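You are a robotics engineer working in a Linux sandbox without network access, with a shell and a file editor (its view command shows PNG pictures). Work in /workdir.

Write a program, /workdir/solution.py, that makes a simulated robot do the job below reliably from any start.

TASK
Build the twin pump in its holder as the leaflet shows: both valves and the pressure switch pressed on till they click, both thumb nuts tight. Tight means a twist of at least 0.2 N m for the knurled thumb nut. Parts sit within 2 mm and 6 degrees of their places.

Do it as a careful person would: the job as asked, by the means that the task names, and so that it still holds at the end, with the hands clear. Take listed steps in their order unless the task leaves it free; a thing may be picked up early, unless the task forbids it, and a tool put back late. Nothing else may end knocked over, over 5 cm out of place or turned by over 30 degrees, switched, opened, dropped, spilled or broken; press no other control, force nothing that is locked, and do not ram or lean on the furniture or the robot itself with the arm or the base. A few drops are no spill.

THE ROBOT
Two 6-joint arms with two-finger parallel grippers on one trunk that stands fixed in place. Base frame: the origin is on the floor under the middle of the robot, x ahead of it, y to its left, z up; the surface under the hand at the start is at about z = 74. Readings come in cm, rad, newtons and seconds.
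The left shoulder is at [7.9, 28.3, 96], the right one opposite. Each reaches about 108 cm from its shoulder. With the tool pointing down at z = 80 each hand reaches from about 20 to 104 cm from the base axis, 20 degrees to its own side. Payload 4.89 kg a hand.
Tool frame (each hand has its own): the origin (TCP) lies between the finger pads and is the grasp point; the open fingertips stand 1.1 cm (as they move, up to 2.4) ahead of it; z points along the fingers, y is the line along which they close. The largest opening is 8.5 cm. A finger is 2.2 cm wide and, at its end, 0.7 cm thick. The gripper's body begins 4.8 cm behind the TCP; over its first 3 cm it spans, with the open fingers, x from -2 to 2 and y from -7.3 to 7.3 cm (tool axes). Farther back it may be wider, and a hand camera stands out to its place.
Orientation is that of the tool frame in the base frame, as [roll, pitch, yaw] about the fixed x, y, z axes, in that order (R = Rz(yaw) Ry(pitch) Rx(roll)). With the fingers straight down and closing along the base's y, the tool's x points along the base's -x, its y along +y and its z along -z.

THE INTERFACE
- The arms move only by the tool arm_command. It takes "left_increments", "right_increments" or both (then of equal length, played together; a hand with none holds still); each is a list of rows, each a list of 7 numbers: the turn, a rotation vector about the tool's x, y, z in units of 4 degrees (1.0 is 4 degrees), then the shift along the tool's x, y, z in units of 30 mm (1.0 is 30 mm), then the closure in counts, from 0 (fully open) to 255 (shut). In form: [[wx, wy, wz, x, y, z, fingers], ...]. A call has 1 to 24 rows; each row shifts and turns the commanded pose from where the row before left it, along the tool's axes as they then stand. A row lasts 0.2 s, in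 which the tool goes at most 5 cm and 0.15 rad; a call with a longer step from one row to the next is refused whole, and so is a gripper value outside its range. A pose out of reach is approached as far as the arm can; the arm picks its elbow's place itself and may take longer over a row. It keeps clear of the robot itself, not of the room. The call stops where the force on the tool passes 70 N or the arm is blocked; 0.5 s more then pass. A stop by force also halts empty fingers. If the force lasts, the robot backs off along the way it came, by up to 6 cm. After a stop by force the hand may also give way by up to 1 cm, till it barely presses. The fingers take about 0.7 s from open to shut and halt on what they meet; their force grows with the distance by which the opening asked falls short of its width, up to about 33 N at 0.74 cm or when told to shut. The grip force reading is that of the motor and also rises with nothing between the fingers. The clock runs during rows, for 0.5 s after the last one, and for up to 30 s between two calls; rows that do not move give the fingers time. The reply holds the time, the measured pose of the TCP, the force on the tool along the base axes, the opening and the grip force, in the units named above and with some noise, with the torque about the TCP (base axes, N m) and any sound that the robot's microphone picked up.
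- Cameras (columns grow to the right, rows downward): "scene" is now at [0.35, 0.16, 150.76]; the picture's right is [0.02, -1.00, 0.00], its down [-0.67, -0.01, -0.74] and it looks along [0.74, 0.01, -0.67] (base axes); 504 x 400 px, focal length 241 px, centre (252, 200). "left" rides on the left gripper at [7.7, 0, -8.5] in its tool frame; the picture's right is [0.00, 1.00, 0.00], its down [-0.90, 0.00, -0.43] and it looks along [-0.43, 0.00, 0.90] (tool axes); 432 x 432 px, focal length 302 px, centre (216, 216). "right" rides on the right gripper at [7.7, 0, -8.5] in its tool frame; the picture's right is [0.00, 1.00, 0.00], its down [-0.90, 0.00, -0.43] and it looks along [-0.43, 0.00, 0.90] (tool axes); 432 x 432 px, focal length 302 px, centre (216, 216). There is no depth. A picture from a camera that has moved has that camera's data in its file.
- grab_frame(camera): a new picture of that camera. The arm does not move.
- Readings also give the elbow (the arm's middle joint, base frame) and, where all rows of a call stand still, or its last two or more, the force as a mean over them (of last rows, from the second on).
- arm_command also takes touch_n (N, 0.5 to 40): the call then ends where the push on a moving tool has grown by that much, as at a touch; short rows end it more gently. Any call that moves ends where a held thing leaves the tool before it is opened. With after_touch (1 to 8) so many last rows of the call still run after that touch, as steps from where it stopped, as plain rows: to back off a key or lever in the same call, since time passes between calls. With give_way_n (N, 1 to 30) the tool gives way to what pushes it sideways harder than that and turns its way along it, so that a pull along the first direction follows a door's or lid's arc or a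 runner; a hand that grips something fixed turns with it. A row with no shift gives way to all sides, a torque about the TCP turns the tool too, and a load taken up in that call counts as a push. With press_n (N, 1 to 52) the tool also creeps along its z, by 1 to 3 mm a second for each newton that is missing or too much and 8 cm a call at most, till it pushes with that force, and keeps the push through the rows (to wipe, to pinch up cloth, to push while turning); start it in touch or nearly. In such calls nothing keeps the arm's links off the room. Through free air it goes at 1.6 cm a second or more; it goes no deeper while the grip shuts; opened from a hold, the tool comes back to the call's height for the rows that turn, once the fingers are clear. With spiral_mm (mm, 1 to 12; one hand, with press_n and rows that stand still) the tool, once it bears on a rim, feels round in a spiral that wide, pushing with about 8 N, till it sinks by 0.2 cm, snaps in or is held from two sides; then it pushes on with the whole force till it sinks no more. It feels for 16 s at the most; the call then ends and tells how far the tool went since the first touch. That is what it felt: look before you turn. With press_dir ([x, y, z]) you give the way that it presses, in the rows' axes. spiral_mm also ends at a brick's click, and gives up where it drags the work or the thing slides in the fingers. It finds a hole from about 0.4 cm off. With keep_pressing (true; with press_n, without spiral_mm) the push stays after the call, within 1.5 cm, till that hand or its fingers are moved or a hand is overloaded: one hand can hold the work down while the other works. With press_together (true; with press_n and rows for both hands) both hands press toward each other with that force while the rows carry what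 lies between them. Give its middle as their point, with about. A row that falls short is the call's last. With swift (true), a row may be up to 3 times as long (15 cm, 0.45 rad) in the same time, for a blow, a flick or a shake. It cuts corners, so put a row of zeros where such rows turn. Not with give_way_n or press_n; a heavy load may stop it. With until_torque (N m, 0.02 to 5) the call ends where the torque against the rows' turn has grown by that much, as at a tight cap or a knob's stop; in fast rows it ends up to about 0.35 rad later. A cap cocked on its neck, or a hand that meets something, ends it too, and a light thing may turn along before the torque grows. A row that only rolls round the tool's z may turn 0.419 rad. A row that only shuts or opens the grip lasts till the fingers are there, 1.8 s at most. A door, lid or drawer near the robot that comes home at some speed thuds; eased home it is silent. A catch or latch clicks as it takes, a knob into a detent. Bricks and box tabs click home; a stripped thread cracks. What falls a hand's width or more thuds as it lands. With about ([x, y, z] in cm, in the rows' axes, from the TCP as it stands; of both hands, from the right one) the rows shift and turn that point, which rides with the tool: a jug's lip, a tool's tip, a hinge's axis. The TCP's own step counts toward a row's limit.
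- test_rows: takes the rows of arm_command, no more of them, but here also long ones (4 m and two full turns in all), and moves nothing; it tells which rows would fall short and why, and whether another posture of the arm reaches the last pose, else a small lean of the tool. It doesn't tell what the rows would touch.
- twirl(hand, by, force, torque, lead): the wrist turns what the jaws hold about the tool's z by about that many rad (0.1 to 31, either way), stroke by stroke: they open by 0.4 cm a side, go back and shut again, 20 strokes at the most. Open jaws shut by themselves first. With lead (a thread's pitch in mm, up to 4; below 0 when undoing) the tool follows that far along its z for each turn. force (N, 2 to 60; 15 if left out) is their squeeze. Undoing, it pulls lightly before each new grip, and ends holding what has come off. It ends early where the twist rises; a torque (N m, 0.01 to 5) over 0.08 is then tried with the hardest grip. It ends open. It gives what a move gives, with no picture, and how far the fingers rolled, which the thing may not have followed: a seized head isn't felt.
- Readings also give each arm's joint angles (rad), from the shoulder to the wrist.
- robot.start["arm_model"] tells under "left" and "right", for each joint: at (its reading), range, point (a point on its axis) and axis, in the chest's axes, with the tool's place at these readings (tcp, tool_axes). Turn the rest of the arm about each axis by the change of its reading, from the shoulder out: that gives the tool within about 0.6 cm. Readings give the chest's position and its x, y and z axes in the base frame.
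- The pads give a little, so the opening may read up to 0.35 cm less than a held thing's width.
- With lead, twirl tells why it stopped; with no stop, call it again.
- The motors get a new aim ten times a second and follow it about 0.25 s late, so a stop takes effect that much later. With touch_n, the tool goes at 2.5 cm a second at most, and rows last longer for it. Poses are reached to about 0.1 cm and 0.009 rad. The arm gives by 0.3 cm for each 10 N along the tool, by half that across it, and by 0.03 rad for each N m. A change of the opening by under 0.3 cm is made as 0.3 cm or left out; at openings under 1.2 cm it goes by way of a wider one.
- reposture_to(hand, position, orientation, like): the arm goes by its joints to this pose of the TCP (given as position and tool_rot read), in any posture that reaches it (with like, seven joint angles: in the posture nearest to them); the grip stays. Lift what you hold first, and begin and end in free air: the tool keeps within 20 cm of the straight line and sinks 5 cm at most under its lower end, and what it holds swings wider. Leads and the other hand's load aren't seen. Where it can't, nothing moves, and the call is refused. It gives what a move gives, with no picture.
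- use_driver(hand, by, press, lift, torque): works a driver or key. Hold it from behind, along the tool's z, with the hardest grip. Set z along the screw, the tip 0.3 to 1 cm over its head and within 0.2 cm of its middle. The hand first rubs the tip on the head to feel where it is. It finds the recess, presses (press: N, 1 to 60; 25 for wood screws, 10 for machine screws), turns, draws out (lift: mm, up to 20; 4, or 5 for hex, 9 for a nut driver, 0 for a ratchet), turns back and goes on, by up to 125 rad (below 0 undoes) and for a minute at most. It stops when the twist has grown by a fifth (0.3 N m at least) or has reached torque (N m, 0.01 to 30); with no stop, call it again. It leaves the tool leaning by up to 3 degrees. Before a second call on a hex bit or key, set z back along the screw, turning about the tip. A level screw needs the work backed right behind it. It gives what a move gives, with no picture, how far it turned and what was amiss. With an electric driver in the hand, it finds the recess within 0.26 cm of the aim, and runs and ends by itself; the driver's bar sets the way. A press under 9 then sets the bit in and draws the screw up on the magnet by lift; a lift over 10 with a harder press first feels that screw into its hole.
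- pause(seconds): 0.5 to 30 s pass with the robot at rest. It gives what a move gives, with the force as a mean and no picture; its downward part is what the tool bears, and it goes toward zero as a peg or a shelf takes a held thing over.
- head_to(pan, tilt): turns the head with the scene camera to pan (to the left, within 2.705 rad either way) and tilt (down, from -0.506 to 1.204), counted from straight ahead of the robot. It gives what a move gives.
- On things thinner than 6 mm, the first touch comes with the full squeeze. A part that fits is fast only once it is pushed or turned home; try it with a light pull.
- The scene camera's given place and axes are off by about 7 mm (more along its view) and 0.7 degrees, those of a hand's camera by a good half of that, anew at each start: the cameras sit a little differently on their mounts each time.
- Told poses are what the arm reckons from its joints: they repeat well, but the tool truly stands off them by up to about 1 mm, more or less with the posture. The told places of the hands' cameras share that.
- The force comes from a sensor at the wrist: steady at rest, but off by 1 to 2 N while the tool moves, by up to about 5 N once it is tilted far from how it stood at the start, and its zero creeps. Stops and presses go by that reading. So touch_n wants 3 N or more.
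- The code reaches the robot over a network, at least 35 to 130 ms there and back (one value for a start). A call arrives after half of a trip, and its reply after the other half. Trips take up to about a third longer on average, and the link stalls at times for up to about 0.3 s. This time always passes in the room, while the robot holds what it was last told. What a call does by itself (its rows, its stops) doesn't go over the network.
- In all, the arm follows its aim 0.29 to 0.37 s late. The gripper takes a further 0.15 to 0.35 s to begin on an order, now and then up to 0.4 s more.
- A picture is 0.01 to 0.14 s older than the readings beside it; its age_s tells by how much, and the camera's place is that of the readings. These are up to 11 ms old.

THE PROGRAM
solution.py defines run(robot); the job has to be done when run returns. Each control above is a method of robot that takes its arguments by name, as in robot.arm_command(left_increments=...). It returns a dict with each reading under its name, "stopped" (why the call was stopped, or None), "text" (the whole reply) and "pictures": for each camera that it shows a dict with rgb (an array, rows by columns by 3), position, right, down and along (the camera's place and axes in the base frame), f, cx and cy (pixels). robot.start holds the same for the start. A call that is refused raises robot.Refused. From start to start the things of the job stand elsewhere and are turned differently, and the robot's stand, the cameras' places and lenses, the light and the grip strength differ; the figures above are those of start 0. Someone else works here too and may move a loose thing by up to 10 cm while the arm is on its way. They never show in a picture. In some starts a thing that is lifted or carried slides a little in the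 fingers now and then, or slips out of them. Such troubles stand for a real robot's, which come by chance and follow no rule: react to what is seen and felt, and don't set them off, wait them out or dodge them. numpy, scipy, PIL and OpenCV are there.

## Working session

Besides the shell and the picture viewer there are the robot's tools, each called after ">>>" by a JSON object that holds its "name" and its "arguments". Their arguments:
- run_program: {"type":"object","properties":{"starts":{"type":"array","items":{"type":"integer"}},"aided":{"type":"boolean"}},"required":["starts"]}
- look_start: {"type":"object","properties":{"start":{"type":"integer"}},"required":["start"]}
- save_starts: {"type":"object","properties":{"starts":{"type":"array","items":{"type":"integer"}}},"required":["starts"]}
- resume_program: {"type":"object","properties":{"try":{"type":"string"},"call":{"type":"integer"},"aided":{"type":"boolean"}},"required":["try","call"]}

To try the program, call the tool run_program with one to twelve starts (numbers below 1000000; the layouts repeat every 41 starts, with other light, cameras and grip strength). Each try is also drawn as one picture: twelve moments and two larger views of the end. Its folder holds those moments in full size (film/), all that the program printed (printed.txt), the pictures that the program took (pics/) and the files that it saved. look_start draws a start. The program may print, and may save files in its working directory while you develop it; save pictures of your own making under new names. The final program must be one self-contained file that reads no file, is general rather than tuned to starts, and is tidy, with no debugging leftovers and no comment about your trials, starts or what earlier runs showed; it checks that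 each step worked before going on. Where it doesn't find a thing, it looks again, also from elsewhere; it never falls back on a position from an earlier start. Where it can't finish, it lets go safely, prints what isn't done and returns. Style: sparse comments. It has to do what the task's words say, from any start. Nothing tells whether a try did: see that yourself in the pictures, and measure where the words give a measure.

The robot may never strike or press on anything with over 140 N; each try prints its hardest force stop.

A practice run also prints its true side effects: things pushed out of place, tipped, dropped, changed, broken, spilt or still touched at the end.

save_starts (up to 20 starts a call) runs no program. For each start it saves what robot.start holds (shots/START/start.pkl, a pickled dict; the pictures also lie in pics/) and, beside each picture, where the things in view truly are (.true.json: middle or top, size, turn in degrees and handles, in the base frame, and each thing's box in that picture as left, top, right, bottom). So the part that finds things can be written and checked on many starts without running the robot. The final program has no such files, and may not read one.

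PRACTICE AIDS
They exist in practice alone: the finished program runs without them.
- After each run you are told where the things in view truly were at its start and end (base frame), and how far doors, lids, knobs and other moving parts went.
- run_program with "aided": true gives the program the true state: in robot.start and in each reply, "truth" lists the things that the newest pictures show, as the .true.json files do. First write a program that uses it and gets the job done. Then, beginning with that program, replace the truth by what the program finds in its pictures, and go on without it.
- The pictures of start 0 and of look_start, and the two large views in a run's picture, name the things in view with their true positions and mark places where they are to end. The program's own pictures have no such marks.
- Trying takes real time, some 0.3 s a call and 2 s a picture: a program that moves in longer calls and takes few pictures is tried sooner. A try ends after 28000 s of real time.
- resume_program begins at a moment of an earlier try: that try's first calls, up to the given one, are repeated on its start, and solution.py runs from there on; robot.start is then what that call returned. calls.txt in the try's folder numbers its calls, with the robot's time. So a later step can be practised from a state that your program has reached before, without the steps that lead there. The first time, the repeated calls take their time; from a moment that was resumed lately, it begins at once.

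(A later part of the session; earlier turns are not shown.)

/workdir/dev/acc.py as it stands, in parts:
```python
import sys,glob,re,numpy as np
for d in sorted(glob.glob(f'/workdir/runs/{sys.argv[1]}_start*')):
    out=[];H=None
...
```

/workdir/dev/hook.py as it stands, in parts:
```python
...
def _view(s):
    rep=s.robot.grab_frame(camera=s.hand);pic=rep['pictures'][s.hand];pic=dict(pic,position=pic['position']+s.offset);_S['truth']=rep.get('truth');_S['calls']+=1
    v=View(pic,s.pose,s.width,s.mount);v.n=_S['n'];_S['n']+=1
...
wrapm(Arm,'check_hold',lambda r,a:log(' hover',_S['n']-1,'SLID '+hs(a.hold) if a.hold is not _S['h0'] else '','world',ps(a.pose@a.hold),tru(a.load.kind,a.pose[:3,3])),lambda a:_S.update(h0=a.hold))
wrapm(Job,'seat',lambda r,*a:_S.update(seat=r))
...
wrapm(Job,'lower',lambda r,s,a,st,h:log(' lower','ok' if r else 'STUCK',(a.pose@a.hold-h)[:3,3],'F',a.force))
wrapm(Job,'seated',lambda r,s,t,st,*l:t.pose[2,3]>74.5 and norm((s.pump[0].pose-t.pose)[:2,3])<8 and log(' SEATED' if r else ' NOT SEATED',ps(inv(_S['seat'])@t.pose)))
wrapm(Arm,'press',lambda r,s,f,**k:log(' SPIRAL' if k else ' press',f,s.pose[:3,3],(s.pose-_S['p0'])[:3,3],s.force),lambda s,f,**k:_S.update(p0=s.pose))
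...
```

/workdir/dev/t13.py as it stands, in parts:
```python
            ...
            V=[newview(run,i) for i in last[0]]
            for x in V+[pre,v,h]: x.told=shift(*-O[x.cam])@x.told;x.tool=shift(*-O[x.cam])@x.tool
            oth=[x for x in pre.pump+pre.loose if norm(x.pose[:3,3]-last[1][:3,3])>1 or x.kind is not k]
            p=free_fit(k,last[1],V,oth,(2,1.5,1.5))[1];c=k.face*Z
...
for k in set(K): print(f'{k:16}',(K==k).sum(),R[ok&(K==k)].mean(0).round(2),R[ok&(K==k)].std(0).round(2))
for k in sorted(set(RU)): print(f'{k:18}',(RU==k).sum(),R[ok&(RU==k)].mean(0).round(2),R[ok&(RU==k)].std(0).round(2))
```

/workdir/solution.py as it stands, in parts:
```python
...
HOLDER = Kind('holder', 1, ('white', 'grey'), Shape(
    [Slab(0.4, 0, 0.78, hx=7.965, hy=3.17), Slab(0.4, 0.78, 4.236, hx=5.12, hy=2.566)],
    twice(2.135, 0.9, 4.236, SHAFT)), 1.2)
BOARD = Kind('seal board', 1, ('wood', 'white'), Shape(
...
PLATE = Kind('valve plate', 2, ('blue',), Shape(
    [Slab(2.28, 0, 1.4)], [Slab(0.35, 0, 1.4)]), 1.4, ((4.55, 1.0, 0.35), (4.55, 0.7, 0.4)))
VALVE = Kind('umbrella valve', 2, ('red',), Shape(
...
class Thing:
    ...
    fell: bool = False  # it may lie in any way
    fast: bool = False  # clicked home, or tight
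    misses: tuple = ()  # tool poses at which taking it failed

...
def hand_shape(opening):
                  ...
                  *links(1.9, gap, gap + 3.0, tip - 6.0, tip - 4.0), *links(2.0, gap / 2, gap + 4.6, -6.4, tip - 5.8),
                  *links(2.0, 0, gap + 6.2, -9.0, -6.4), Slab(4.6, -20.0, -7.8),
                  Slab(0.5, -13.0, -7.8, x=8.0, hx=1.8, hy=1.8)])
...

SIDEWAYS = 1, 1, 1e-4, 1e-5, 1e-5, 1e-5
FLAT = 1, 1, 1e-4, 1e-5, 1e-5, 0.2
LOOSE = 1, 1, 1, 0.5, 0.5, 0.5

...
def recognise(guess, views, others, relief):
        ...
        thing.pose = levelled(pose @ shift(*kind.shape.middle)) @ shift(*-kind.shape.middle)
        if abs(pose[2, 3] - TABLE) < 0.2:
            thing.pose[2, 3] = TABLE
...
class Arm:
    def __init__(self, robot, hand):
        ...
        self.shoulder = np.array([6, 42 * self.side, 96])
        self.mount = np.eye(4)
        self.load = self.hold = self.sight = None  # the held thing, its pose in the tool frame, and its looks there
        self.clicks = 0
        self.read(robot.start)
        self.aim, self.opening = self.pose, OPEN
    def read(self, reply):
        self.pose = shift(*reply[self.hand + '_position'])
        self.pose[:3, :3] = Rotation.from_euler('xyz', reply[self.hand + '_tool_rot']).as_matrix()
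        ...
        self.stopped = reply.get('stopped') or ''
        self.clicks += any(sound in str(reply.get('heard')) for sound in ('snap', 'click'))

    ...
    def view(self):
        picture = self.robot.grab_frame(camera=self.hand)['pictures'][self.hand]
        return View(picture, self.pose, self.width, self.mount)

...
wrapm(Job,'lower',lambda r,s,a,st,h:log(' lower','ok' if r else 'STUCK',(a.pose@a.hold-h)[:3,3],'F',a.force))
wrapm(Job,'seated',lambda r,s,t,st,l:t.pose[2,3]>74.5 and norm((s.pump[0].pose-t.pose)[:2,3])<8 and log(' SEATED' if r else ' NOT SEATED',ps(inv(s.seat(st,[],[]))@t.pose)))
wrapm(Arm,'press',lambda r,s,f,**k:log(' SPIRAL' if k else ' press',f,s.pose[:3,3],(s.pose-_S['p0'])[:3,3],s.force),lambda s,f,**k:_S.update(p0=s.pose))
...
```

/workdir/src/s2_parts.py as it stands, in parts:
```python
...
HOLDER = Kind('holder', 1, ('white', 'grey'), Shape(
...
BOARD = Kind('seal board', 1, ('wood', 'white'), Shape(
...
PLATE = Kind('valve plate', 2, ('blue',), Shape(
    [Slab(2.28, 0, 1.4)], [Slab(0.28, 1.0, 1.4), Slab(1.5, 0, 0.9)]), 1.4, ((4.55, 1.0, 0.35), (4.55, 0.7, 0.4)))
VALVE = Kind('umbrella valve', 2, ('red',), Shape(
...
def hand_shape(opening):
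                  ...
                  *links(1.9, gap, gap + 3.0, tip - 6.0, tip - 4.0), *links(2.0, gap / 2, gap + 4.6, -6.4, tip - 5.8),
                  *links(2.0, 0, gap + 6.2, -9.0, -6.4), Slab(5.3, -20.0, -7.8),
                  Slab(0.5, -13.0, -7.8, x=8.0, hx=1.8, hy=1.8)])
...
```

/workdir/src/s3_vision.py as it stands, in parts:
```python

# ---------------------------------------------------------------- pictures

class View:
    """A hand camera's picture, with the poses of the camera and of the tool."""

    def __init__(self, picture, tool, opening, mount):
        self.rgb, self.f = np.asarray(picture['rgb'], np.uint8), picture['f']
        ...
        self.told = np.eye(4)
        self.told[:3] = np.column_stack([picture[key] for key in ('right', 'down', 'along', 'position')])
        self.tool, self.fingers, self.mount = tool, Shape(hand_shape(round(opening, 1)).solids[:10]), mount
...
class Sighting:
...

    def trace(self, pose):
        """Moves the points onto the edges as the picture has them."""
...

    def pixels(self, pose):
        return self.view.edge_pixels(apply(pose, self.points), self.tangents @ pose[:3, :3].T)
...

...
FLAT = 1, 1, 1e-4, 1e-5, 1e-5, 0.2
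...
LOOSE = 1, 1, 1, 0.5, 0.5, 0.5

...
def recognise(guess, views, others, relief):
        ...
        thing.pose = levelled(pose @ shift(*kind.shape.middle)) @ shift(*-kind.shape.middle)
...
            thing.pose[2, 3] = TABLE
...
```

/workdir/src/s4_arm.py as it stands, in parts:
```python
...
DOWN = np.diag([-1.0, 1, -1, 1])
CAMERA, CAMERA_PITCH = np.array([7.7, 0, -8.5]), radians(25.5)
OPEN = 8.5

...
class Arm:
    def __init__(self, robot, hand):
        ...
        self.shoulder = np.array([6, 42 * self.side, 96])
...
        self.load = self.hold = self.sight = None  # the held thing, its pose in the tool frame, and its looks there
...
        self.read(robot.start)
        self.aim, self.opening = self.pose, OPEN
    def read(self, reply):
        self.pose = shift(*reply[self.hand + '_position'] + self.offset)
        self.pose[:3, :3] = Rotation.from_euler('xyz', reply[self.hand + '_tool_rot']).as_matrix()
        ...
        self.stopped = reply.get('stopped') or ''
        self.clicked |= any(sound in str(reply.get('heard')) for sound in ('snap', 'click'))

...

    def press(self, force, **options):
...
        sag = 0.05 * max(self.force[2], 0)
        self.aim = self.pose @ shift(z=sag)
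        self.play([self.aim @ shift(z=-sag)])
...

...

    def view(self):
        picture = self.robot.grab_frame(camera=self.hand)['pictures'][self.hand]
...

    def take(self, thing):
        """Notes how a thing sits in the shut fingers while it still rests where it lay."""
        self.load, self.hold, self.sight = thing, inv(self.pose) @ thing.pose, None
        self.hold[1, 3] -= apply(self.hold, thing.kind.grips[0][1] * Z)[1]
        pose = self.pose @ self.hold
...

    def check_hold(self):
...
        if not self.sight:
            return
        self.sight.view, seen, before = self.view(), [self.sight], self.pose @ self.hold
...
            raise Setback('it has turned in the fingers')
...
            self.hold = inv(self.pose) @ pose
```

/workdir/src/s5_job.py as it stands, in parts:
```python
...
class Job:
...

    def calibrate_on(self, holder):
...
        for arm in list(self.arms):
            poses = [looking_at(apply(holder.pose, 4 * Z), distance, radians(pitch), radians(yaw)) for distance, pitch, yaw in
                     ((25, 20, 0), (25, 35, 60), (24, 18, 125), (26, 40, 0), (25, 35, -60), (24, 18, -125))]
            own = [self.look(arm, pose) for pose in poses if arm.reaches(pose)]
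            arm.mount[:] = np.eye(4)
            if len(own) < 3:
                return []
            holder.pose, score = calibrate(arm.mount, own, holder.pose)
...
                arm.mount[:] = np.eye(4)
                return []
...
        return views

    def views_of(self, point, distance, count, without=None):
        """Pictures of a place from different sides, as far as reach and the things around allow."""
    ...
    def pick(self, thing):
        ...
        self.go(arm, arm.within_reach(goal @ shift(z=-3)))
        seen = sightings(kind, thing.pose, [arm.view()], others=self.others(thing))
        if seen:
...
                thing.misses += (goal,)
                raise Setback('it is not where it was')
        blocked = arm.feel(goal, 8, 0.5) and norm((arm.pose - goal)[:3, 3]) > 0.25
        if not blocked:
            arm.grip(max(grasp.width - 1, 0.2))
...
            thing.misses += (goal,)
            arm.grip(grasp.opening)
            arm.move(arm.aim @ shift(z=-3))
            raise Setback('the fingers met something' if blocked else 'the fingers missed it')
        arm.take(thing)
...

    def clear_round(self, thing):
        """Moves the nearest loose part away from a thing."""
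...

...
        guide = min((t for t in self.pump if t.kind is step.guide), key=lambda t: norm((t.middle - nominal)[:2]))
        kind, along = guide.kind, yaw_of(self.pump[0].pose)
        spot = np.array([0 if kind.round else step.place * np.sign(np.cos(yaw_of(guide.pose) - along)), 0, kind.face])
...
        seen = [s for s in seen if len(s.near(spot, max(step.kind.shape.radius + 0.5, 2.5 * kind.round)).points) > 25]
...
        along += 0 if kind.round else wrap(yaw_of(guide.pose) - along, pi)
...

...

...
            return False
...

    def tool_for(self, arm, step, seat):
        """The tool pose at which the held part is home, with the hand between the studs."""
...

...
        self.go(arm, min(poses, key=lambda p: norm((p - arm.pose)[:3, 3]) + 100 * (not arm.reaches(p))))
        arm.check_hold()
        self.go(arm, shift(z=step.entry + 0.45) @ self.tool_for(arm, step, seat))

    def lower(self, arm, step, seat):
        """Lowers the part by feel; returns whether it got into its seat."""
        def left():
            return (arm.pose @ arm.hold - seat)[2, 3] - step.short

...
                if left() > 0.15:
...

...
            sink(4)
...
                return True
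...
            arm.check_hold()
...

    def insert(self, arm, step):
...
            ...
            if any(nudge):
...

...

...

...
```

```bash
cd /workdir/dev && python - <<'E'
from ed import *
# parts
sub('s2',"""[Slab(0.4, 0, 0.78, hx=7.965, hy=3.17), Slab(0.4, 0.78, 4.236, hx=5.12, hy=2.566)],
    twice(2.135, 0.9, 4.236, SHAFT)), 1.2)""","""[Slab(0.4, 0, 0.78, hx=7.95, hy=3.16), Slab(0.4, 0.78, 4.22, hx=5.11, hy=2.555)],
    twice(2.135, 0.9, 4.22, SHAFT)), 1.2)""")
sub('s2',"[Slab(2.28, 0, 1.4)], [Slab(0.35, 0, 1.4)])","[Slab(2.28, 0, 1.4)], [Slab(0.28, 1.0, 1.4), Slab(1.5, 0, 0.9)])")
sub('s2',"Slab(4.6, -20.0, -7.8)","Slab(5.3, -20.0, -7.8)")
sub('s2',"    fast: bool = False  # clicked home, or tight\n","")
# vision
sub('s3',"""SIDEWAYS = 1, 1, 1e-4, 1e-5, 1e-5, 1e-5
FLAT = 1, 1, 1e-4, 1e-5, 1e-5, 0.2
""","""PLUMB = 1e-4, 1e-4, 1, 1e-5, 1e-5, 1e-5
FLAT = 1, 1, 1e-4, 1e-5, 1e-5, 0.2
PARALLEL = 1, 1, 1, 1e-5, 1e-5, 1e-5
UPRIGHT = 1, 1, 1, 1e-5, 1e-5, 0.2
""")
sub('s3',"if abs(pose[2, 3] - TABLE) < 0.2:","if abs(pose[2, 3] - TABLE) < 0.28:")
# arm
sub('s4',"        self.mount = np.eye(4)\n","        self.mount, self.offset = np.eye(4), np.zeros(3)  # corrections to the told places of camera and tool\n")
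sub('s4',"shift(*reply[self.hand + '_position'])","shift(*reply[self.hand + '_position'] + self.offset)")
between('s4',"    def press(self",None,'''    def press(self, force, **options):
        """Pushes along the tool, then eases off; returns why the push stopped, if it did."""
        stopped = self.play([self.aim] * 12, press_n=force, **options)
        sag = 0.05 * max(self.force[2], 0)
        self.aim = self.pose @ shift(z=sag)
        self.play([self.aim @ shift(z=-sag)])
        return stopped

    def click(self, forces):
        """Presses harder each time; returns whether something clicked."""
        for force in forces:
            if not self.clicked:
                self.press(force)
        return self.clicked

    def view(self):
        picture = self.robot.grab_frame(camera=self.hand)['pictures'][self.hand]
        return View(dict(picture, position=picture['position'] + self.offset), self.pose, self.width, self.mount)

    def take(self, thing):
        """Notes how a thing sits in the shut fingers while it still rests where it lay."""
        self.load, self.hold, self.sight = thing, inv(self.pose) @ thing.pose, None
        self.hold[1, 3] -= apply(self.hold, thing.kind.grips[0][1] * Z)[1]
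        pose = self.pose @ self.hold
        for self.sight in sightings(thing.kind, pose, [self.view()], held=True):
            self.sight.trace(pose)

    def check_hold(self):
        """Looks how far the held thing has slid in the fingers since."""
        if not self.sight:
            return
        self.sight.view, seen, before = self.view(), [self.sight], self.pose @ self.hold
        pose = refine(slide(before, seen, 0, heights=np.arange(-1, 0.5, 0.04)), seen, PLUMB)
        if edge_score(pose, seen) < 0.3:
            raise Setback('it has turned in the fingers')
        if abs(pose - before)[2, 3] > 0.1:
            self.hold = inv(self.pose) @ pose
''')
sub('s4',"        self.clicks = 0\n","        self.clicked = False\n")
sub('s4',"self.clicks += any(","self.clicked |= any(")
between('s3',"    def trace(self","    def pixels",'''    def trace(self, pose):
        """Moves the points onto the edges as the picture has them."""
        fitted = refine(slide(pose, [self], 0.15), [self])
        slope, points, offset, weight = self.equations(fitted, 1.5)
        self.points = apply(inv(pose), points + slope * (offset * (weight > 0) / (slope ** 2).sum(1))[:, None])

''')
# job
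between('s5',"    def calibrate_on(self","    def views_of",'''    def calibrate_on(self, holder):
        views, places = [], {}
        for arm in list(self.arms):
            poses = [looking_at(apply(holder.pose, 4 * Z), distance, radians(pitch), radians(yaw)) for distance, pitch, yaw in
                     ((25, 20, 0), (25, 35, 60), (24, 18, 125), (26, 40, 0), (25, 35, -60), (24, 18, -125))]
            own = [self.look(arm, pose) for pose in poses if arm.reaches(pose)]
            arm.mount[:] = np.eye(4)
            if len(own) < 3:
                return []
            holder.pose, score = calibrate(arm.mount, own, holder.pose)
            if score < 0.55:
                arm.mount[:] = np.eye(4)
                return []
            views, places[arm] = views + own, holder.pose[:3, 3]
        for arm in self.arms:
            arm.offset = holder.pose[:3, 3] - places[arm]
        return views

''')
between('s5',"        seen = sightings(kind, thing.pose, [arm.view()], others","    def clear_round",'''        seen = sightings(kind, thing.pose, [arm.view()], others=self.others(thing))
        if seen:
            now = rated(kind, refine(slide(thing.pose, seen, 0.2), seen), seen)
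            if now.score < 0.25 or (now.score > 0.5 and norm(now.middle - thing.middle) > 0.35):
                thing.misses += (goal,)
                raise Setback('it is not where it was')
        blocked = arm.feel(goal, 8, 0.5) and norm((arm.pose - goal)[:3, 3]) > 0.25
        if not blocked:
            arm.grip(max(grasp.width - 1, 0.2))
        if blocked or not grasp.width - 0.45 < arm.width < max(kind.grips)[0] + 0.45:
            thing.misses += (goal,)
            arm.grip(grasp.opening)
            arm.move(arm.aim @ shift(z=-3))
            raise Setback('the fingers met something' if blocked else 'the fingers missed it')
        arm.take(thing)
        if arm.feel(shift(z=2) @ arm.aim, 14 if kind is MOTOR else 5, 0.5):
            arm.feel(goal, 8)
            self.release(arm, 1.0).misses += (goal,)
            raise Setback('it is caught')
        thing.misses = ()
        return grasp.square and arm.width < grasp.width + 0.3

''')
between('s5',"    def seat(self","    def tool_for",'''    def seat(self, step, views=()):
        """The pose at which the part is home; with views, as they show its guide."""
        nominal, rise = apply(self.pump[0].pose, [step.place, 0, step.height]), 0
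        guide = min((t for t in self.pump if t.kind is step.guide), key=lambda t: norm((t.middle - nominal)[:2]))
        kind, along = guide.kind, yaw_of(self.pump[0].pose)
        spot = np.array([0 if kind.round else step.place * np.sign(np.cos(yaw_of(guide.pose) - along)), 0, kind.face])
        seen = [Sighting(view, kind.shape, guide.pose, self.others(guide)) for view in views]
        seen = [s for s in seen if len(s.near(spot, max(step.kind.shape.radius + 0.5, 2.5 * kind.round)).points) > 25]
        if len(seen) > 1:
            pose = slide(guide.pose, seen, 0.3, heights=(-0.1, 0, 0.1))
            pose = refine(pose, seen, PARALLEL if step.kind.round else UPRIGHT)
            if edge_score(pose, seen) > 0.35 and abs(pose - guide.pose)[2, 3] < 0.3:
                rise, guide.pose = (pose - guide.pose)[2, 3], levelled(pose, guide.pose[2, 3])
        along += 0 if kind.round else wrap(yaw_of(guide.pose) - along, pi)
        return shift(*apply(guide.pose, spot)[:2], nominal[2] + rise) @ turn(along * Z)

    def measure_seat(self, step):
        if step.guide is not HOLDER:
            self.seat(step, self.views_of(apply(self.seat(step), Z), 17 if step.kind.round else 21, 2))

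    def seated(self, thing, step, proud, leeway):
        """Whether the thing is in its seat, where it may yet stand proud by so much."""
        if norm((self.seat(step) - thing.pose)[:3, 3]) > 1.5:
            return False
        error = inv(self.seat(step, self.close)) @ thing.pose
        return (norm(error[:2, 3]) < leeway + (0.17 if step.kind in (WOBBLE, DIAPHRAGM, PLATE) else 0.25)
                and -0.35 - leeway < error[2, 3] < proud + leeway + 0.25 and tilt_of(error) < radians(5) + leeway / 4)

''')
between('s5',"    def line_up(self","    def tool_over",'''    def line_up(self, arm, step, seat):
        """Brings the part over its seat, after a look at its hold from beside the pump."""
        over = shift(z=step.entry + 1.7) @ self.tool_for(arm, step, seat)
        poses = [over @ shift(*aside) for aside in ([(5, 0), (-7, 0)] if step.kind is GASKET else [(0, 6.5), (0, -6.5)])]
        self.go(arm, min(poses, key=lambda p: norm((p - arm.pose)[:3, 3]) + 100 * (not arm.reaches(p))))
        arm.check_hold()
        self.go(arm, shift(z=step.entry + 0.45) @ self.tool_for(arm, step, seat))

    def lower(self, arm, step, seat):
        """Lowers the part by feel; returns whether it got into its seat."""
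        def left():
            return (arm.pose @ arm.hold - seat)[2, 3] - step.short

        def sink(*forces):
            for force in forces:
                if left() > 0.15:
                    arm.feel(shift(z=-left() - 0.4) @ arm.aim, force)

        sink(*(4, 7) if step.kind.round else (4, 8, 12))
        if step.kind is VALVE:
            return left() < 0.6
        if left() > 0.2 and step.kind.round:
            found = 'sank' in arm.press(8, spiral_mm=3)
            sink(4)
            if found and left() < 0.4:
                return True
        if left() > 0.2:
            arm.check_hold()
        return left() < 0.3

    def insert(self, arm, step):
        """Puts the held part into its seat; returns whether it clicked there."""
        seat, arm.clicked = self.seat(step), False
        self.line_up(arm, step, seat)
        for nudge in [(0, 0)] + [(0.13, 0), (-0.13, 0), (0, 0.13), (0, -0.13)] * (not step.kind.round):
            over = shift(z=step.entry + 0.45) @ self.tool_for(arm, step, seat) @ shift(*nudge)
            if any(nudge):
                arm.rise(over[2, 3] - arm.pose[2, 3])
            arm.correct(over, 0.055)
            if self.lower(arm, step, seat):
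                arm.click((20, 30) if step.kind is VALVE else ())
                self.release(arm, 0.9).pose = shift(z=step.short * (step.kind is NUT)) @ seat
                return arm.clicked and step.kind is not NUT
        arm.rise(step.entry + 1)
        self.set_down(arm)
        self.measure_seat(step)
        raise Setback('it does not go in')

''')
between('s5',"    def click_home(self","    def free_hands",'''    def click_home(self, arm, thing):
        """Presses on the thing with shut fingertips; returns whether it clicked."""
        top, arm.clicked = self.tool_over(arm, thing, thing.kind.shape.top + tip_lead(0)), False
        arm.grip(0)
        self.go(arm, shift(z=1.7) @ top)
        arm.feel(shift(z=-0.4) @ top, 4)
        arm.click((25, 38, 52))
        arm.rise(3)
        return arm.clicked

    def tighten(self, arm, nut):
        """Runs the nut down; returns whether it got tight."""
        width, level, depth = NUT.grips[0]
        grip = self.tool_over(arm, nut, level - depth + tip_lead(width))
        arm.opening = width + 1.2
        self.go(arm, shift(z=2.5) @ grip)
        arm.feel(grip, 8, 0.5)
        for _ in range(4):
            arm.read(self.robot.twirl(hand=arm.hand, by=31, lead=1.0, torque=0.3))
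            arm.aim = arm.pose
            if arm.stopped:
                break
        tight = 'rose to the torque' in arm.stopped
        nut.pose = shift(z=max((arm.pose - grip)[2, 3], -0.6)) @ nut.pose
        arm.grip(width + 1.2)
        arm.rise(3)
        return tight

    def fit(self, step):
        """Brings a part to its seat and fastens it, looking after each action at what came of it."""
        fasten = {VALVE: self.click_home, SWITCH: self.click_home, NUT: self.tighten}.get(step.kind)
        thing, fast, pressed = None, False, False
        self.measure_seat(step)
        for attempt in range(16):
            try:
                self.free_hands()
                thing = self.locate(step.kind, thing if thing in self.loose else None)
                slack = fasten and not fast
                home = self.seated(thing, step, step.short if slack else 0, 0.015 * attempt)
                if home and not slack:
                    self.loose.remove(thing)
                    self.pump.append(Thing(step.kind, levelled(thing.pose, TABLE + step.height)))
                    return
                if home and not pressed:
                    fast, pressed = fasten(self.arms[0], thing), step.kind is not NUT
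                elif not fast and self.pick(thing):
                    fast, pressed = self.insert(self.arms[0], step), False
            except Setback as setback:
                print(f'{step.kind.name}: {setback}; trying again')
        raise Unfinished(f'the {step.kind.name} would not go home')

''')
# hook
sub('./hook.py',"pic=rep['pictures'][s.hand];","pic=rep['pictures'][s.hand];pic=dict(pic,position=pic['position']+s.offset);")
between('./hook.py',"wrapm(Job,'seat',","wrapm(Job,'lower'","""wrapm(Job,'seat',lambda r,*a:_S.update(seat=r))
wrapm(Job,'measure_seat',lambda r,s,st:log(' seat',_S['n']-2,ps(_S['seat']),'moved',(_S['seat']-_S['seat0'])[:3,3]),lambda s,st:_S.update(seat0=s.seat(st)))
""")
sub('./hook.py',"lambda r,s,t,st,l:t.pose","lambda r,s,t,st,*l:t.pose")
sub('./hook.py',"ps(inv(s.seat(st,[],[]))@t.pose)","ps(inv(_S['seat'])@t.pose)")
E
grep -n "SIDEWAYS\|clicks\|\.fast" ../src/*.py
cat > t14.py <<'E'
# z-only hold check against truth
from lib import *
class A(Arm):
    def __init__(s): pass
    def view(s): return s.v
E=[]
for d in sorted(glob.glob(f'/workdir/runs/{sys.argv[1]}_start*')):
  run=d.split('/')[-1];hov=[n for n,_ in events(run,'hover')]
  for n,_ in events(run,'held'):
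    if n+1 not in hov: continue
    a,b=newview(run,n),newview(run,n+1);k=a.load;ta,tb=(truth_of(v,k,apply(v.tool@a.hold,k.shape.middle)) for v in(a,b))
    if not(ta and tb): continue
    e=apply(inv(b.tool),tb['centre'])-apply(inv(a.tool),ta['centre'])
    s=A();s.v=a;s.pose=a.tool;s.take(Thing(k,a.tool@a.hold));h=s.hold;s.v=b;s.pose=b.tool
    if not s.sight: print(run,n,k.name,'no sight');continue
    try: s.check_hold()
    except Setback: print('TURNED',end=' ')
    dz=(s.hold-h)[2,3];sc=edge_score(s.pose@s.hold,[s.sight]);E.append(dz-e[2])
    if abs(dz)>0 or abs(e[2])>.14 or sc<.5: print(run,n,k.name,'true',e.round(2),'t',tb['tilt'],'est',round(dz,2),'score',round(sc,2))
print(len(E),np.std(E))
E
python t14.py '02[01]'
```

```text
020_start1 43 motor unit true [-0.03 -0.03  0.01] t 0 est 0.0 score 0.49
020_start1 75 bearing true [-0.13 -0.02  0.46] t 1 est 0.41 score 0.71
020_start1 125 drive housing true [0.02 0.03 0.5 ] t 0 est 0.15 score 0.39
020_start1 130 drive housing true [ 0.02 -0.06  0.31] t 0 est 0.0 score 0.38
020_start1 144 diaphragm true [-0.07 -0.01  0.  ] t 0 est 0.0 score 0.42
020_start1 165 umbrella valve true [-0.07 -0.04  0.  ] t 1 est -0.14 score 0.66
020_start1 203 thumb nut true [0.1  0.03 0.01] t 1 est 0.0 score 0.46
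020_start2 133 wobble plate true [ 0.05 -0.01  0.06] t 0 est 0.0 score 0.46
020_start2 154 diaphragm true [-0.02  0.03 -0.  ] t 0 est 0.0 score 0.44
TURNED 020_start2 161 diaphragm true [-0.01 -0.01 -0.03] t 0 est 0.0 score 0.27
020_start2 175 valve plate true [ 0.01  0.   -0.01] t 0 est 0.0 score 0.43
020_start2 205 pump head true [-0.1   0.03  0.09] t 0 est 0.0 score 0.44
020_start4 74 wobble plate true [0.03 0.05 0.03] t 0 est 0.0 score 0.46
020_start4 81 wobble plate true [-0.   -0.03  0.08] t 0 est 0.0 score 0.46
020_start4 95 diaphragm true [ 0.05 -0.02 -0.01] t 0 est 0.0 score 0.38
020_start4 109 valve plate true [ 0.01  0.01 -0.01] t 0 est 0.0 score 0.49
020_start4 130 umbrella valve true [-0.02 -0.    0.08] t 2 est -0.13 score 0.65
020_start4 153 thumb nut true [0.02 0.05 0.04] t 2 est 0.0 score 0.29
020_start4 160 thumb nut true [-0.02 -0.06  0.03] t 1 est 0.0 score 0.46
021_start0 126 drive housing true [-0.09 -0.01  0.04] t 0 est 0.0 score 0.35
021_start0 134 diaphragm true [-0.04 -0.09  0.01] t 0 est 0.0 score 0.47
021_start0 142 diaphragm true [0.04 0.02 0.01] t 0 est 0.0 score 0.31
021_start0 167 umbrella valve true [-0.01  0.01  0.08] t 1 est 0.1 score 0.65
021_start0 179 umbrella valve true [0.03 0.02 0.03] t 2 est 0.0 score 0.47
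021_start0 195 pump head true [0.   0.04 0.06] t 0 est 0.0 score 0.49
021_start0 213 thumb nut true [ 0.04  0.03 -0.04] t 1 est 0.0 score 0.48
021_start0 223 pressure switch true [0.02 0.04 0.11] t 0 est 0.0 score 0.45
021_start18 81 motor unit true [-0.01 -0.05 -0.  ] t 1 est 0.0 score 0.37
021_start18 90 drive hub true [0.04 0.06 0.05] t 0 est 0.0 score 0.44
021_start18 122 wobble plate true [0.05 0.06 0.02] t 0 est 0.0 score 0.48
021_start18 130 wobble plate true [0.03 0.02 0.09] t 0 est 0.0 score 0.47
021_start18 138 drive housing true [-0.02 -0.01 -0.05] t 0 est 0.0 score 0.43
TURNED 021_start18 146 diaphragm true [-0.07  0.02  0.03] t 0 est 0.0 score 0.27
021_start18 162 diaphragm true [-0.07  0.03  0.04] t 0 est 0.0 score 0.45
021_start18 172 diaphragm true [ 0.01 -0.   -0.04] t 0 est 0.0 score 0.37
021_start18 186 valve plate true [-0.03 -0.03 -0.04] t 0 est 0.0 score 0.44
021_start18 206 umbrella valve true [-0.03 -0.08  0.05] t 2 est -0.27 score 0.44
021_start18 253 thumb nut true [-0.1   0.03 -0.02] t 1 est 0.0 score 0.46
021_start3 116 drive housing true [-0.03 -0.07  0.01] t 0 est 0.0 score 0.47
021_start3 124 diaphragm true [-0.   -0.04 -0.06] t 0 est -0.27 score 0.35
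021_start5 110 drive housing true [-0.02 -0.02  0.05] t 0 est 0.0 score 0.41
021_start5 118 diaphragm true [-0.01 -0.04 -0.04] t 0 est 0.0 score 0.43
021_start5 126 diaphragm true [ 0.01  0.1  -0.04] t 0 est -0.22 score 0.42
021_start6 101 drive hub true [-0.03  0.1   0.01] t 1 est 0.11 score 0.69
021_start6 109 drive hub true [-0.03  0.05  0.1 ] t 1 est 0.11 score 0.81
021_start6 141 wobble plate true [-0.01 -0.1   0.04] t 0 est 0.0 score 0.44
021_start6 165 diaphragm true [ 0.   -0.05 -0.02] t 0 est 0.0 score 0.39
021_start6 173 diaphragm true [-0.03  0.01 -0.01] t 0 est 0.0 score 0.48
021_start6 222 umbrella valve true [-0.03  0.04  0.03] t 4 est 0.0 score 0.38
021_start6 232 umbrella valve true [-0.03 -0.    0.12] t 1 est 0.0 score 0.44
021_start6 256 thumb nut true [ 0.01  0.02 -0.01] t 1 est 0.0 score 0.45
021_start8 107 drive housing true [-0.02 -0.08 -0.  ] t 0 est 0.0 score 0.34
021_start8 115 diaphragm true [ 0.02  0.02 -0.03] t 0 est 0.0 score 0.43
021_start8 155 valve plate true [-0.   -0.03 -0.07] t 180 est 0.0 score 0.34
021_start8 201 umbrella valve true [-0.02  0.01  0.01] t 2 est 0.0 score 0.42
021_start8 217 pump head true [ 0.07 -0.01  0.45] t 0 est 0.0 score 0.31
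021_start8 226 thumb nut true [ 0. -0.  0.] t 0 est 0.0 score 0.48
021_start8 236 thumb nut true [-0.02  0.04  0.37] t 1 est 0.36 score 0.69
021_start8 246 pressure switch true [ 0.07 -0.02  0.21] t 1 est 0.18 score 0.63
021_start9 44 motor unit true [ 0.03 -0.06 -0.  ] t 0 est 0.0 score 0.5
021_start9 72 bearing true [ 0.05  0.04 -0.02] t 0 est 0.0 score 0.49
021_start9 105 drive housing true [ 0.04  0.02 -0.02] t 0 est 0.0 score 0.42
021_start9 113 diaphragm true [-0.   -0.07 -0.03] t 0 est 0.0 score 0.36
021_start9 159 umbrella valve true [ 0.04 -0.04  0.34] t 0 est 0.25 score 0.67
021_start9 193 thumb nut true [-0.01  0.02 -0.07] t 0 est 0.0 score 0.47
021_start9 203 pressure switch true [ 0.02 -0.06  0.09] t 0 est 0.0 score 0.41
197 0.06817692692556974
```

```bash
cd /workdir/dev && cat > t15.py <<'E'
from lib import *
class A(Arm):
    def __init__(s): pass
    def view(s): return s.v
ims=[]
for a in sys.argv[1:]:
    run,n=a.split(':');n=int(n);a,b=newview(run,n),newview(run,n+1);k=a.load
    s=A();s.v=a;s.pose=a.tool;s.take(Thing(k,a.tool@a.hold))
    for v in(a,b):
        z=3 if k.shape.radius<1.5 else 2 if k.round else 1
        im=draw(v,[apply(v.tool@s.hold,s.sight.points)],z=z,crop=340,at=apply(v.tool@s.hold,k.shape.middle));ims.append(label(im,f'{run} {v.n}'))
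save('t',tile(ims,4))
E
python t15.py 020_start1:125 021_start8:217 021_start3:124 020_start2:161 021_start18:206 020_start4:153
```

```text
(no output)
```

View /workdir/pics/t.png

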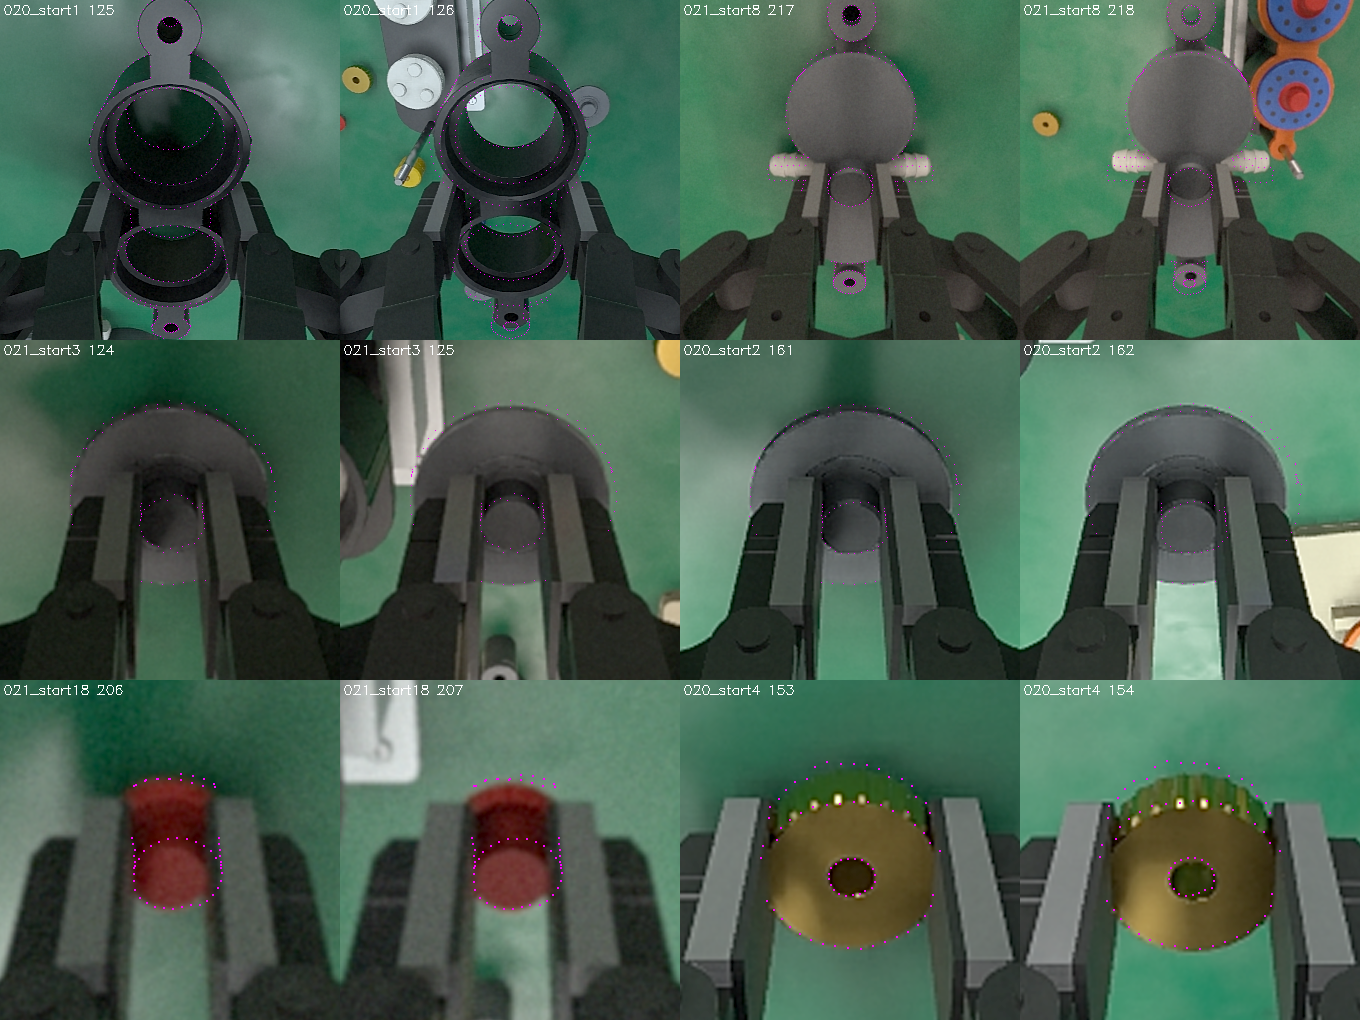

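```bash
cd /workdir/dev && python - <<'E'
from lib import *
D={}
for run in ('020_start2','021_start3','021_start6'):
    for n in range(len(glob.glob(rundir(run)+'/v*.pkl'))):
        d=pickle.load(open(f'{rundir(run)}/v{n:03d}.pkl','rb'));T=np.eye(4);T[:3]=np.column_stack([d['pic'][k] for k in('right','down','along','position')])
        M=inv(d['tool'])@T;D.setdefault(d['tag'],[]).append([*M[:3,3],*inv(M)[:3,3],*np.degrees(rotation_of(M))])
for k,v in D.items(): print(k.ljust(12),len(v),np.mean(v,0),np.std(v,0))
s=pickle.load(open(glob.glob('/workdir/shots/*/start.pkl')[0],'rb'));print(s['pictures']['left'].keys(),{k:v for k,v in s['pictures']['left'].items() if k!='rgb'},s['left_position'],s['left_tool_rot'])
E
```

```text
scan         168 [  7.682   0.     -8.548   0.      3.258  11.021 -19.98  -19.978  88.387] [0.035 0.037 0.059 0.037 0.027 0.061 0.049 0.047 0.042]
calibrate_on 36 [  7.675   0.002  -8.536  -0.003   3.255  11.008 -19.988 -19.984  88.366] [0.036 0.036 0.056 0.036 0.038 0.054 0.058 0.062 0.048]
views_of     297 [  7.677  -0.008  -8.554   0.006   3.249  11.025 -19.992 -19.984  88.368] [0.034 0.033 0.049 0.033 0.039 0.045 0.053 0.051 0.047]
pick         75 [  7.701  -0.018  -8.552   0.017   3.27   11.034 -19.995 -19.99   88.374] [0.038 0.028 0.051 0.03  0.036 0.053 0.048 0.054 0.05 ]
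weigh_up     20 [  7.716   0.004  -8.568  -0.009   3.281  11.054 -19.993 -19.964  88.368] [0.015 0.021 0.05  0.021 0.021 0.045 0.047 0.05  0.038]
line_up      59 [  7.705  -0.028  -8.547   0.027   3.276  11.031 -19.993 -19.992  88.37 ] [0.025 0.022 0.048 0.023 0.03  0.045 0.053 0.044 0.05 ]
take         45 [  7.69   -0.031  -8.543   0.03    3.263  11.021 -19.995 -19.995  88.367] [0.033 0.022 0.048 0.021 0.034 0.05  0.049 0.043 0.053]
check_hold   64 [  7.697  -0.034  -8.552   0.032   3.263  11.033 -20.017 -20.004  88.363] [0.021 0.02  0.043 0.022 0.03  0.041 0.053 0.043 0.054]
dict_keys(['position', 'right', 'down', 'along', 'f', 'cx', 'cy', 'age_s', 'rgb']) {'position': array([ 45.23,  18.44, 113.46]), 'right': array([-0.   ,  1.   , -0.001]), 'down': array([0.902, 0.001, 0.431]), 'along': array([ 0.431, -0.001, -0.902]), 'f': 302.3, 'cx': 216.0, 'cy': 216.0, 'age_s': 0.035} [52.94, 18.43, 104.91] [3.142, 0.0, 3.142]
```

```bash
cd /workdir/dev && python - <<'E'
from lib import *
for run in ('020_start2','021_start3','021_start6','021_start5','021_start0'):
    D={'left':[],'right':[]}
    for n in range(len(glob.glob(rundir(run)+'/v*.pkl'))):
        d=pickle.load(open(f'{rundir(run)}/v{n:03d}.pkl','rb'));D[d['cam']].append((d['tool'],d['pic']['position'],d['tag']))
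    for c,L in D.items():
        A=np.vstack([np.hstack([T[:3,:3],np.eye(3)]) for T,p,_ in L]);b=np.concatenate([p-T[:3,3] for T,p,_ in L])
        x=np.linalg.lstsq(A,b,rcond=None)[0];r=(A@x-b).reshape(-1,3);tk=np.array([t in('take','weigh_up') for *_,t in L])
        print(run,c,x,r.std(0),r[tk].std(0))
E
```

```text
020_start2 left [ 7.684  0.001 -8.475 -0.009  0.04   0.122] [0.015 0.015 0.017] [0.014 0.013 0.017]
020_start2 right [ 7.69   0.001 -8.454  0.014 -0.038  0.043] [0.016 0.016 0.015] [0.006 0.009 0.012]
021_start3 left [ 7.685  0.    -8.428 -0.03   0.001  0.135] [0.015 0.016 0.016] [0.01  0.013 0.015]
021_start3 right [ 7.684 -0.002 -8.445  0.034 -0.     0.039] [0.016 0.015 0.014] [0.01  0.011 0.013]
021_start6 left [ 7.687  0.001 -8.455 -0.036  0.029  0.161] [0.017 0.016 0.018] [0.017 0.009 0.01 ]
021_start6 right [ 7.681 -0.    -8.46   0.043 -0.035  0.042] [0.015 0.015 0.016] [0.015 0.012 0.017]
021_start5 left [ 7.683 -0.001 -8.47   0.017  0.023  0.095] [0.018 0.018 0.015] [0.014 0.014 0.014]
021_start5 right [ 7.684  0.    -8.474 -0.024 -0.03   0.016] [0.016 0.015 0.016] [0.014 0.012 0.018]
021_start0 left [ 7.682 -0.002 -8.472 -0.007  0.047  0.146] [0.015 0.016 0.016] [0.01  0.011 0.01 ]
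021_start0 right [ 7.684  0.001 -8.478  0.016 -0.057  0.026] [0.015 0.017 0.016] [0.018 0.017 0.017]
```

```bash
cd /workdir/dev && python - <<'E'
from ed import *
sub('s3',"""        self.told[:3] = np.column_stack([picture[key] for key in ('right', 'down', 'along', 'position')])""",
"""        self.told[:3] = np.column_stack([picture['right'], picture['down'], picture['along'], apply(tool, CAMERA)])""")
sub('s4',"CAMERA, CAMERA_PITCH = np.array([7.7, 0, -8.5]), radians(25.5)\n","")
sub('s3',"# ---------------------------------------------------------------- pictures\n\n","# ---------------------------------------------------------------- pictures\n\nCAMERA, CAMERA_PITCH = np.array([7.7, 0, -8.5]), radians(25.5)\n\n\n")
sub('s4',"View(dict(picture, position=picture['position'] + self.offset), self.pose","View(picture, self.pose")
sub('./hook.py',"pic=dict(pic,position=pic['position']+s.offset);","")
open('lib.py','a').write('''
_nv=newview
@lru_cache(None)
def recal(run):
    V=[_nv(run,n) for n in range(36)];M={'left':np.eye(4),'right':np.eye(4)};O={}
    for v in V: v.mount=M[v.cam]
    h=max([standing(HOLDER,p,V[:24],span=1.5) for p in blobs(HOLDER,V[:24],[72,0],(30,45),TABLE,3)],key=lambda t:t.score)
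    for cam in ('right','left'):
        h.pose,s=calibrate(M[cam],[v for v in V[24:] if v.cam==cam and v.tag not in('scan','views_of')],h.pose);p=h.pose[:3,3]
        O[cam]=np.append(p[:2]-[round((p[0]-4.5)/5)*5+4.5,round(p[1]/5)*5],0)
    return M,O
def newview(run,n):
    v=_nv(run,n)
    if int(run[:3])<22 and not run.endswith('t7'):
        M,O=recal(run);v.mount=M[v.cam];v.told=shift(*-O[v.cam])@v.told;v.tool=shift(*-O[v.cam])@v.tool
    return v
''')
s=open('t13.py').read().replace("            for x in V+[pre,v,h]: x.told=shift(*-O[x.cam])@x.told;x.tool=shift(*-O[x.cam])@x.tool\n","").replace("SIDEWAYS","FLAT").replace("for k in sorted(set(RU))","for k in ()")
open('t13.py','w').write(s)
E
python t13.py & python t12.py > /tmp/o12; wait; cut -c1-70 /tmp/o12
```

```text
132 132 old middle face upright single joint mean | y
[-0.027 -0.    -0.004 -0.006 -0.01  -0.009 -0.008  0.001] [0.066 0.058 0.058 0.06  0.066 0.06  0.06  0.037]
diaphragm        15 [-0.03 -0.02 -0.02 -0.02 -0.04 -0.03 -0.03  0.02] [0.03 0.05 0.05 0.05 0.03 0.05 0.04 0.04]
bearing          14 [-0.04  0.01  0.01  0.01  0.04  0.01  0.02 -0.02] [0.05 0.04 0.04 0.04 0.04 0.03 0.03 0.03]
valve plate      14 [-0.04 -0.01 -0.02 -0.03 -0.04 -0.03 -0.03  0.02] [0.05 0.06 0.07 0.06 0.06 0.07 0.06 0.04]
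thumb nut        14 [-0.05 -0.01 -0.03 -0.03 -0.03 -0.03 -0.03 -0.02] [0.04 0.04 0.05 0.05 0.04 0.04 0.04 0.03]
gasket           6 [0.01 0.05 0.04 0.05 0.01 0.03 0.03 0.03] [0.08 0.1  0.1  0.1  0.09 0.09 0.09 0.03]
umbrella valve   12 [-0.06 -0.03 -0.03 -0.03 -0.02 -0.03 -0.02  0.02] [0.05 0.04 0.04 0.04 0.06 0.05 0.05 0.03]
pressure switch  7 [-0.08 -0.03 -0.03 -0.04 -0.04 -0.05 -0.04  0.01] [0.05 0.06 0.05 0.05 0.05 0.05 0.05 0.02]
motor unit       7 [0.03 0.01 0.01 0.   0.02 0.   0.01 0.01] [0.04 0.05 0.05 0.06 0.03 0.06 0.04 0.03]
pump head        7 [-0.08 -0.01 -0.01 -0.02 -0.1  -0.03 -0.06 -0.01] [0.06 0.02 0.02 0.03 0.05 0.03 0.03 0.03]
drive hub        14 [-0.02  0.01  0.01  0.01  0.03  0.01  0.02 -0.02] [0.07 0.05 0.05 0.05 0.05 0.04 0.05 0.03]
wobble plate     15 [0.03 0.03 0.04 0.04 0.03 0.03 0.03 0.01] [0.06 0.04 0.04 0.04 0.04 0.04 0.04 0.04]
drive housing    7 [-0.01  0.03  0.02  0.02 -0.01  0.01  0.   -0.01] [0.08 0.09 0.09 0.09 0.1  0.09 0.1  0.04]
020_start1 left 10 [-0.    0.   -0.03] [0.03 0.06 0.06] [-0.01  0.03  
020_start1 right 11 [0.01 0.03 0.01] [0.03 0.03 0.04] [ 0.08 -0.3  -0.
020_start2 left 13 [ 0.   -0.02  0.02] [0.03 0.03 0.06] [-0.13 -0.42  
020_start2 right 4 [-0.05  0.    0.02] [0.03 0.02 0.02] [-0.14  0.22  
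020_start4 left 22 [-0.02  0.01  0.04] [0.03 0.03 0.05] [0.32 0.19 0.7
020_start4 right 5 [-0.02 -0.02  0.03] [0.01 0.03 0.02] [ 0.12  0.04 -
021_start0 left 23 [0.01 0.02 0.03] [0.04 0.04 0.08] [-0.26  0.3   0.1
021_start0 right 15 [0.02 0.04 0.04] [0.02 0.03 0.05] [ 0.32  0.29 -0.
021_start18 left 25 [0.05 0.01 0.  ] [0.04 0.05 0.09] [ 0.14  0.27 -0.
021_start18 right 22 [0.04 0.04 0.05] [0.03 0.04 0.04] [-0.29 -0.13 -0
021_start3 left 32 [0.   0.03 0.03] [0.03 0.04 0.07] [-0.09  0.49 -0.0
021_start3 right 7 [0.01 0.   0.01] [0.04 0.03 0.07] [-0.02  0.15  0.3
021_start5 left 25 [-0.02  0.03  0.06] [0.03 0.04 0.07] [ 0.31  0.14 -
021_start5 right 14 [0.   0.02 0.01] [0.03 0.05 0.03] [0.24 0.01 0.26]
021_start6 left 14 [0.01 0.03 0.06] [0.04 0.06 0.13] [-0.13  0.43  0.2
021_start6 right 26 [0.01 0.01 0.01] [0.04 0.04 0.06] [0.12 0.04 0.2 ]
021_start8 left 33 [0.   0.   0.03] [0.03 0.03 0.07] [-0.08  0.18  0.1
021_start8 right 6 [ 0.02  0.01 -0.02] [0.04 0.04 0.04] [ 0.01  0.44 -
021_start9 left 6 [-0.02  0.08  0.08] [0.04 0.03 0.06] [0.04 0.26 0.15
021_start9 right 34 [0.01 0.03 0.04] [0.04 0.04 0.07] [-0.21  0.1   0.
```

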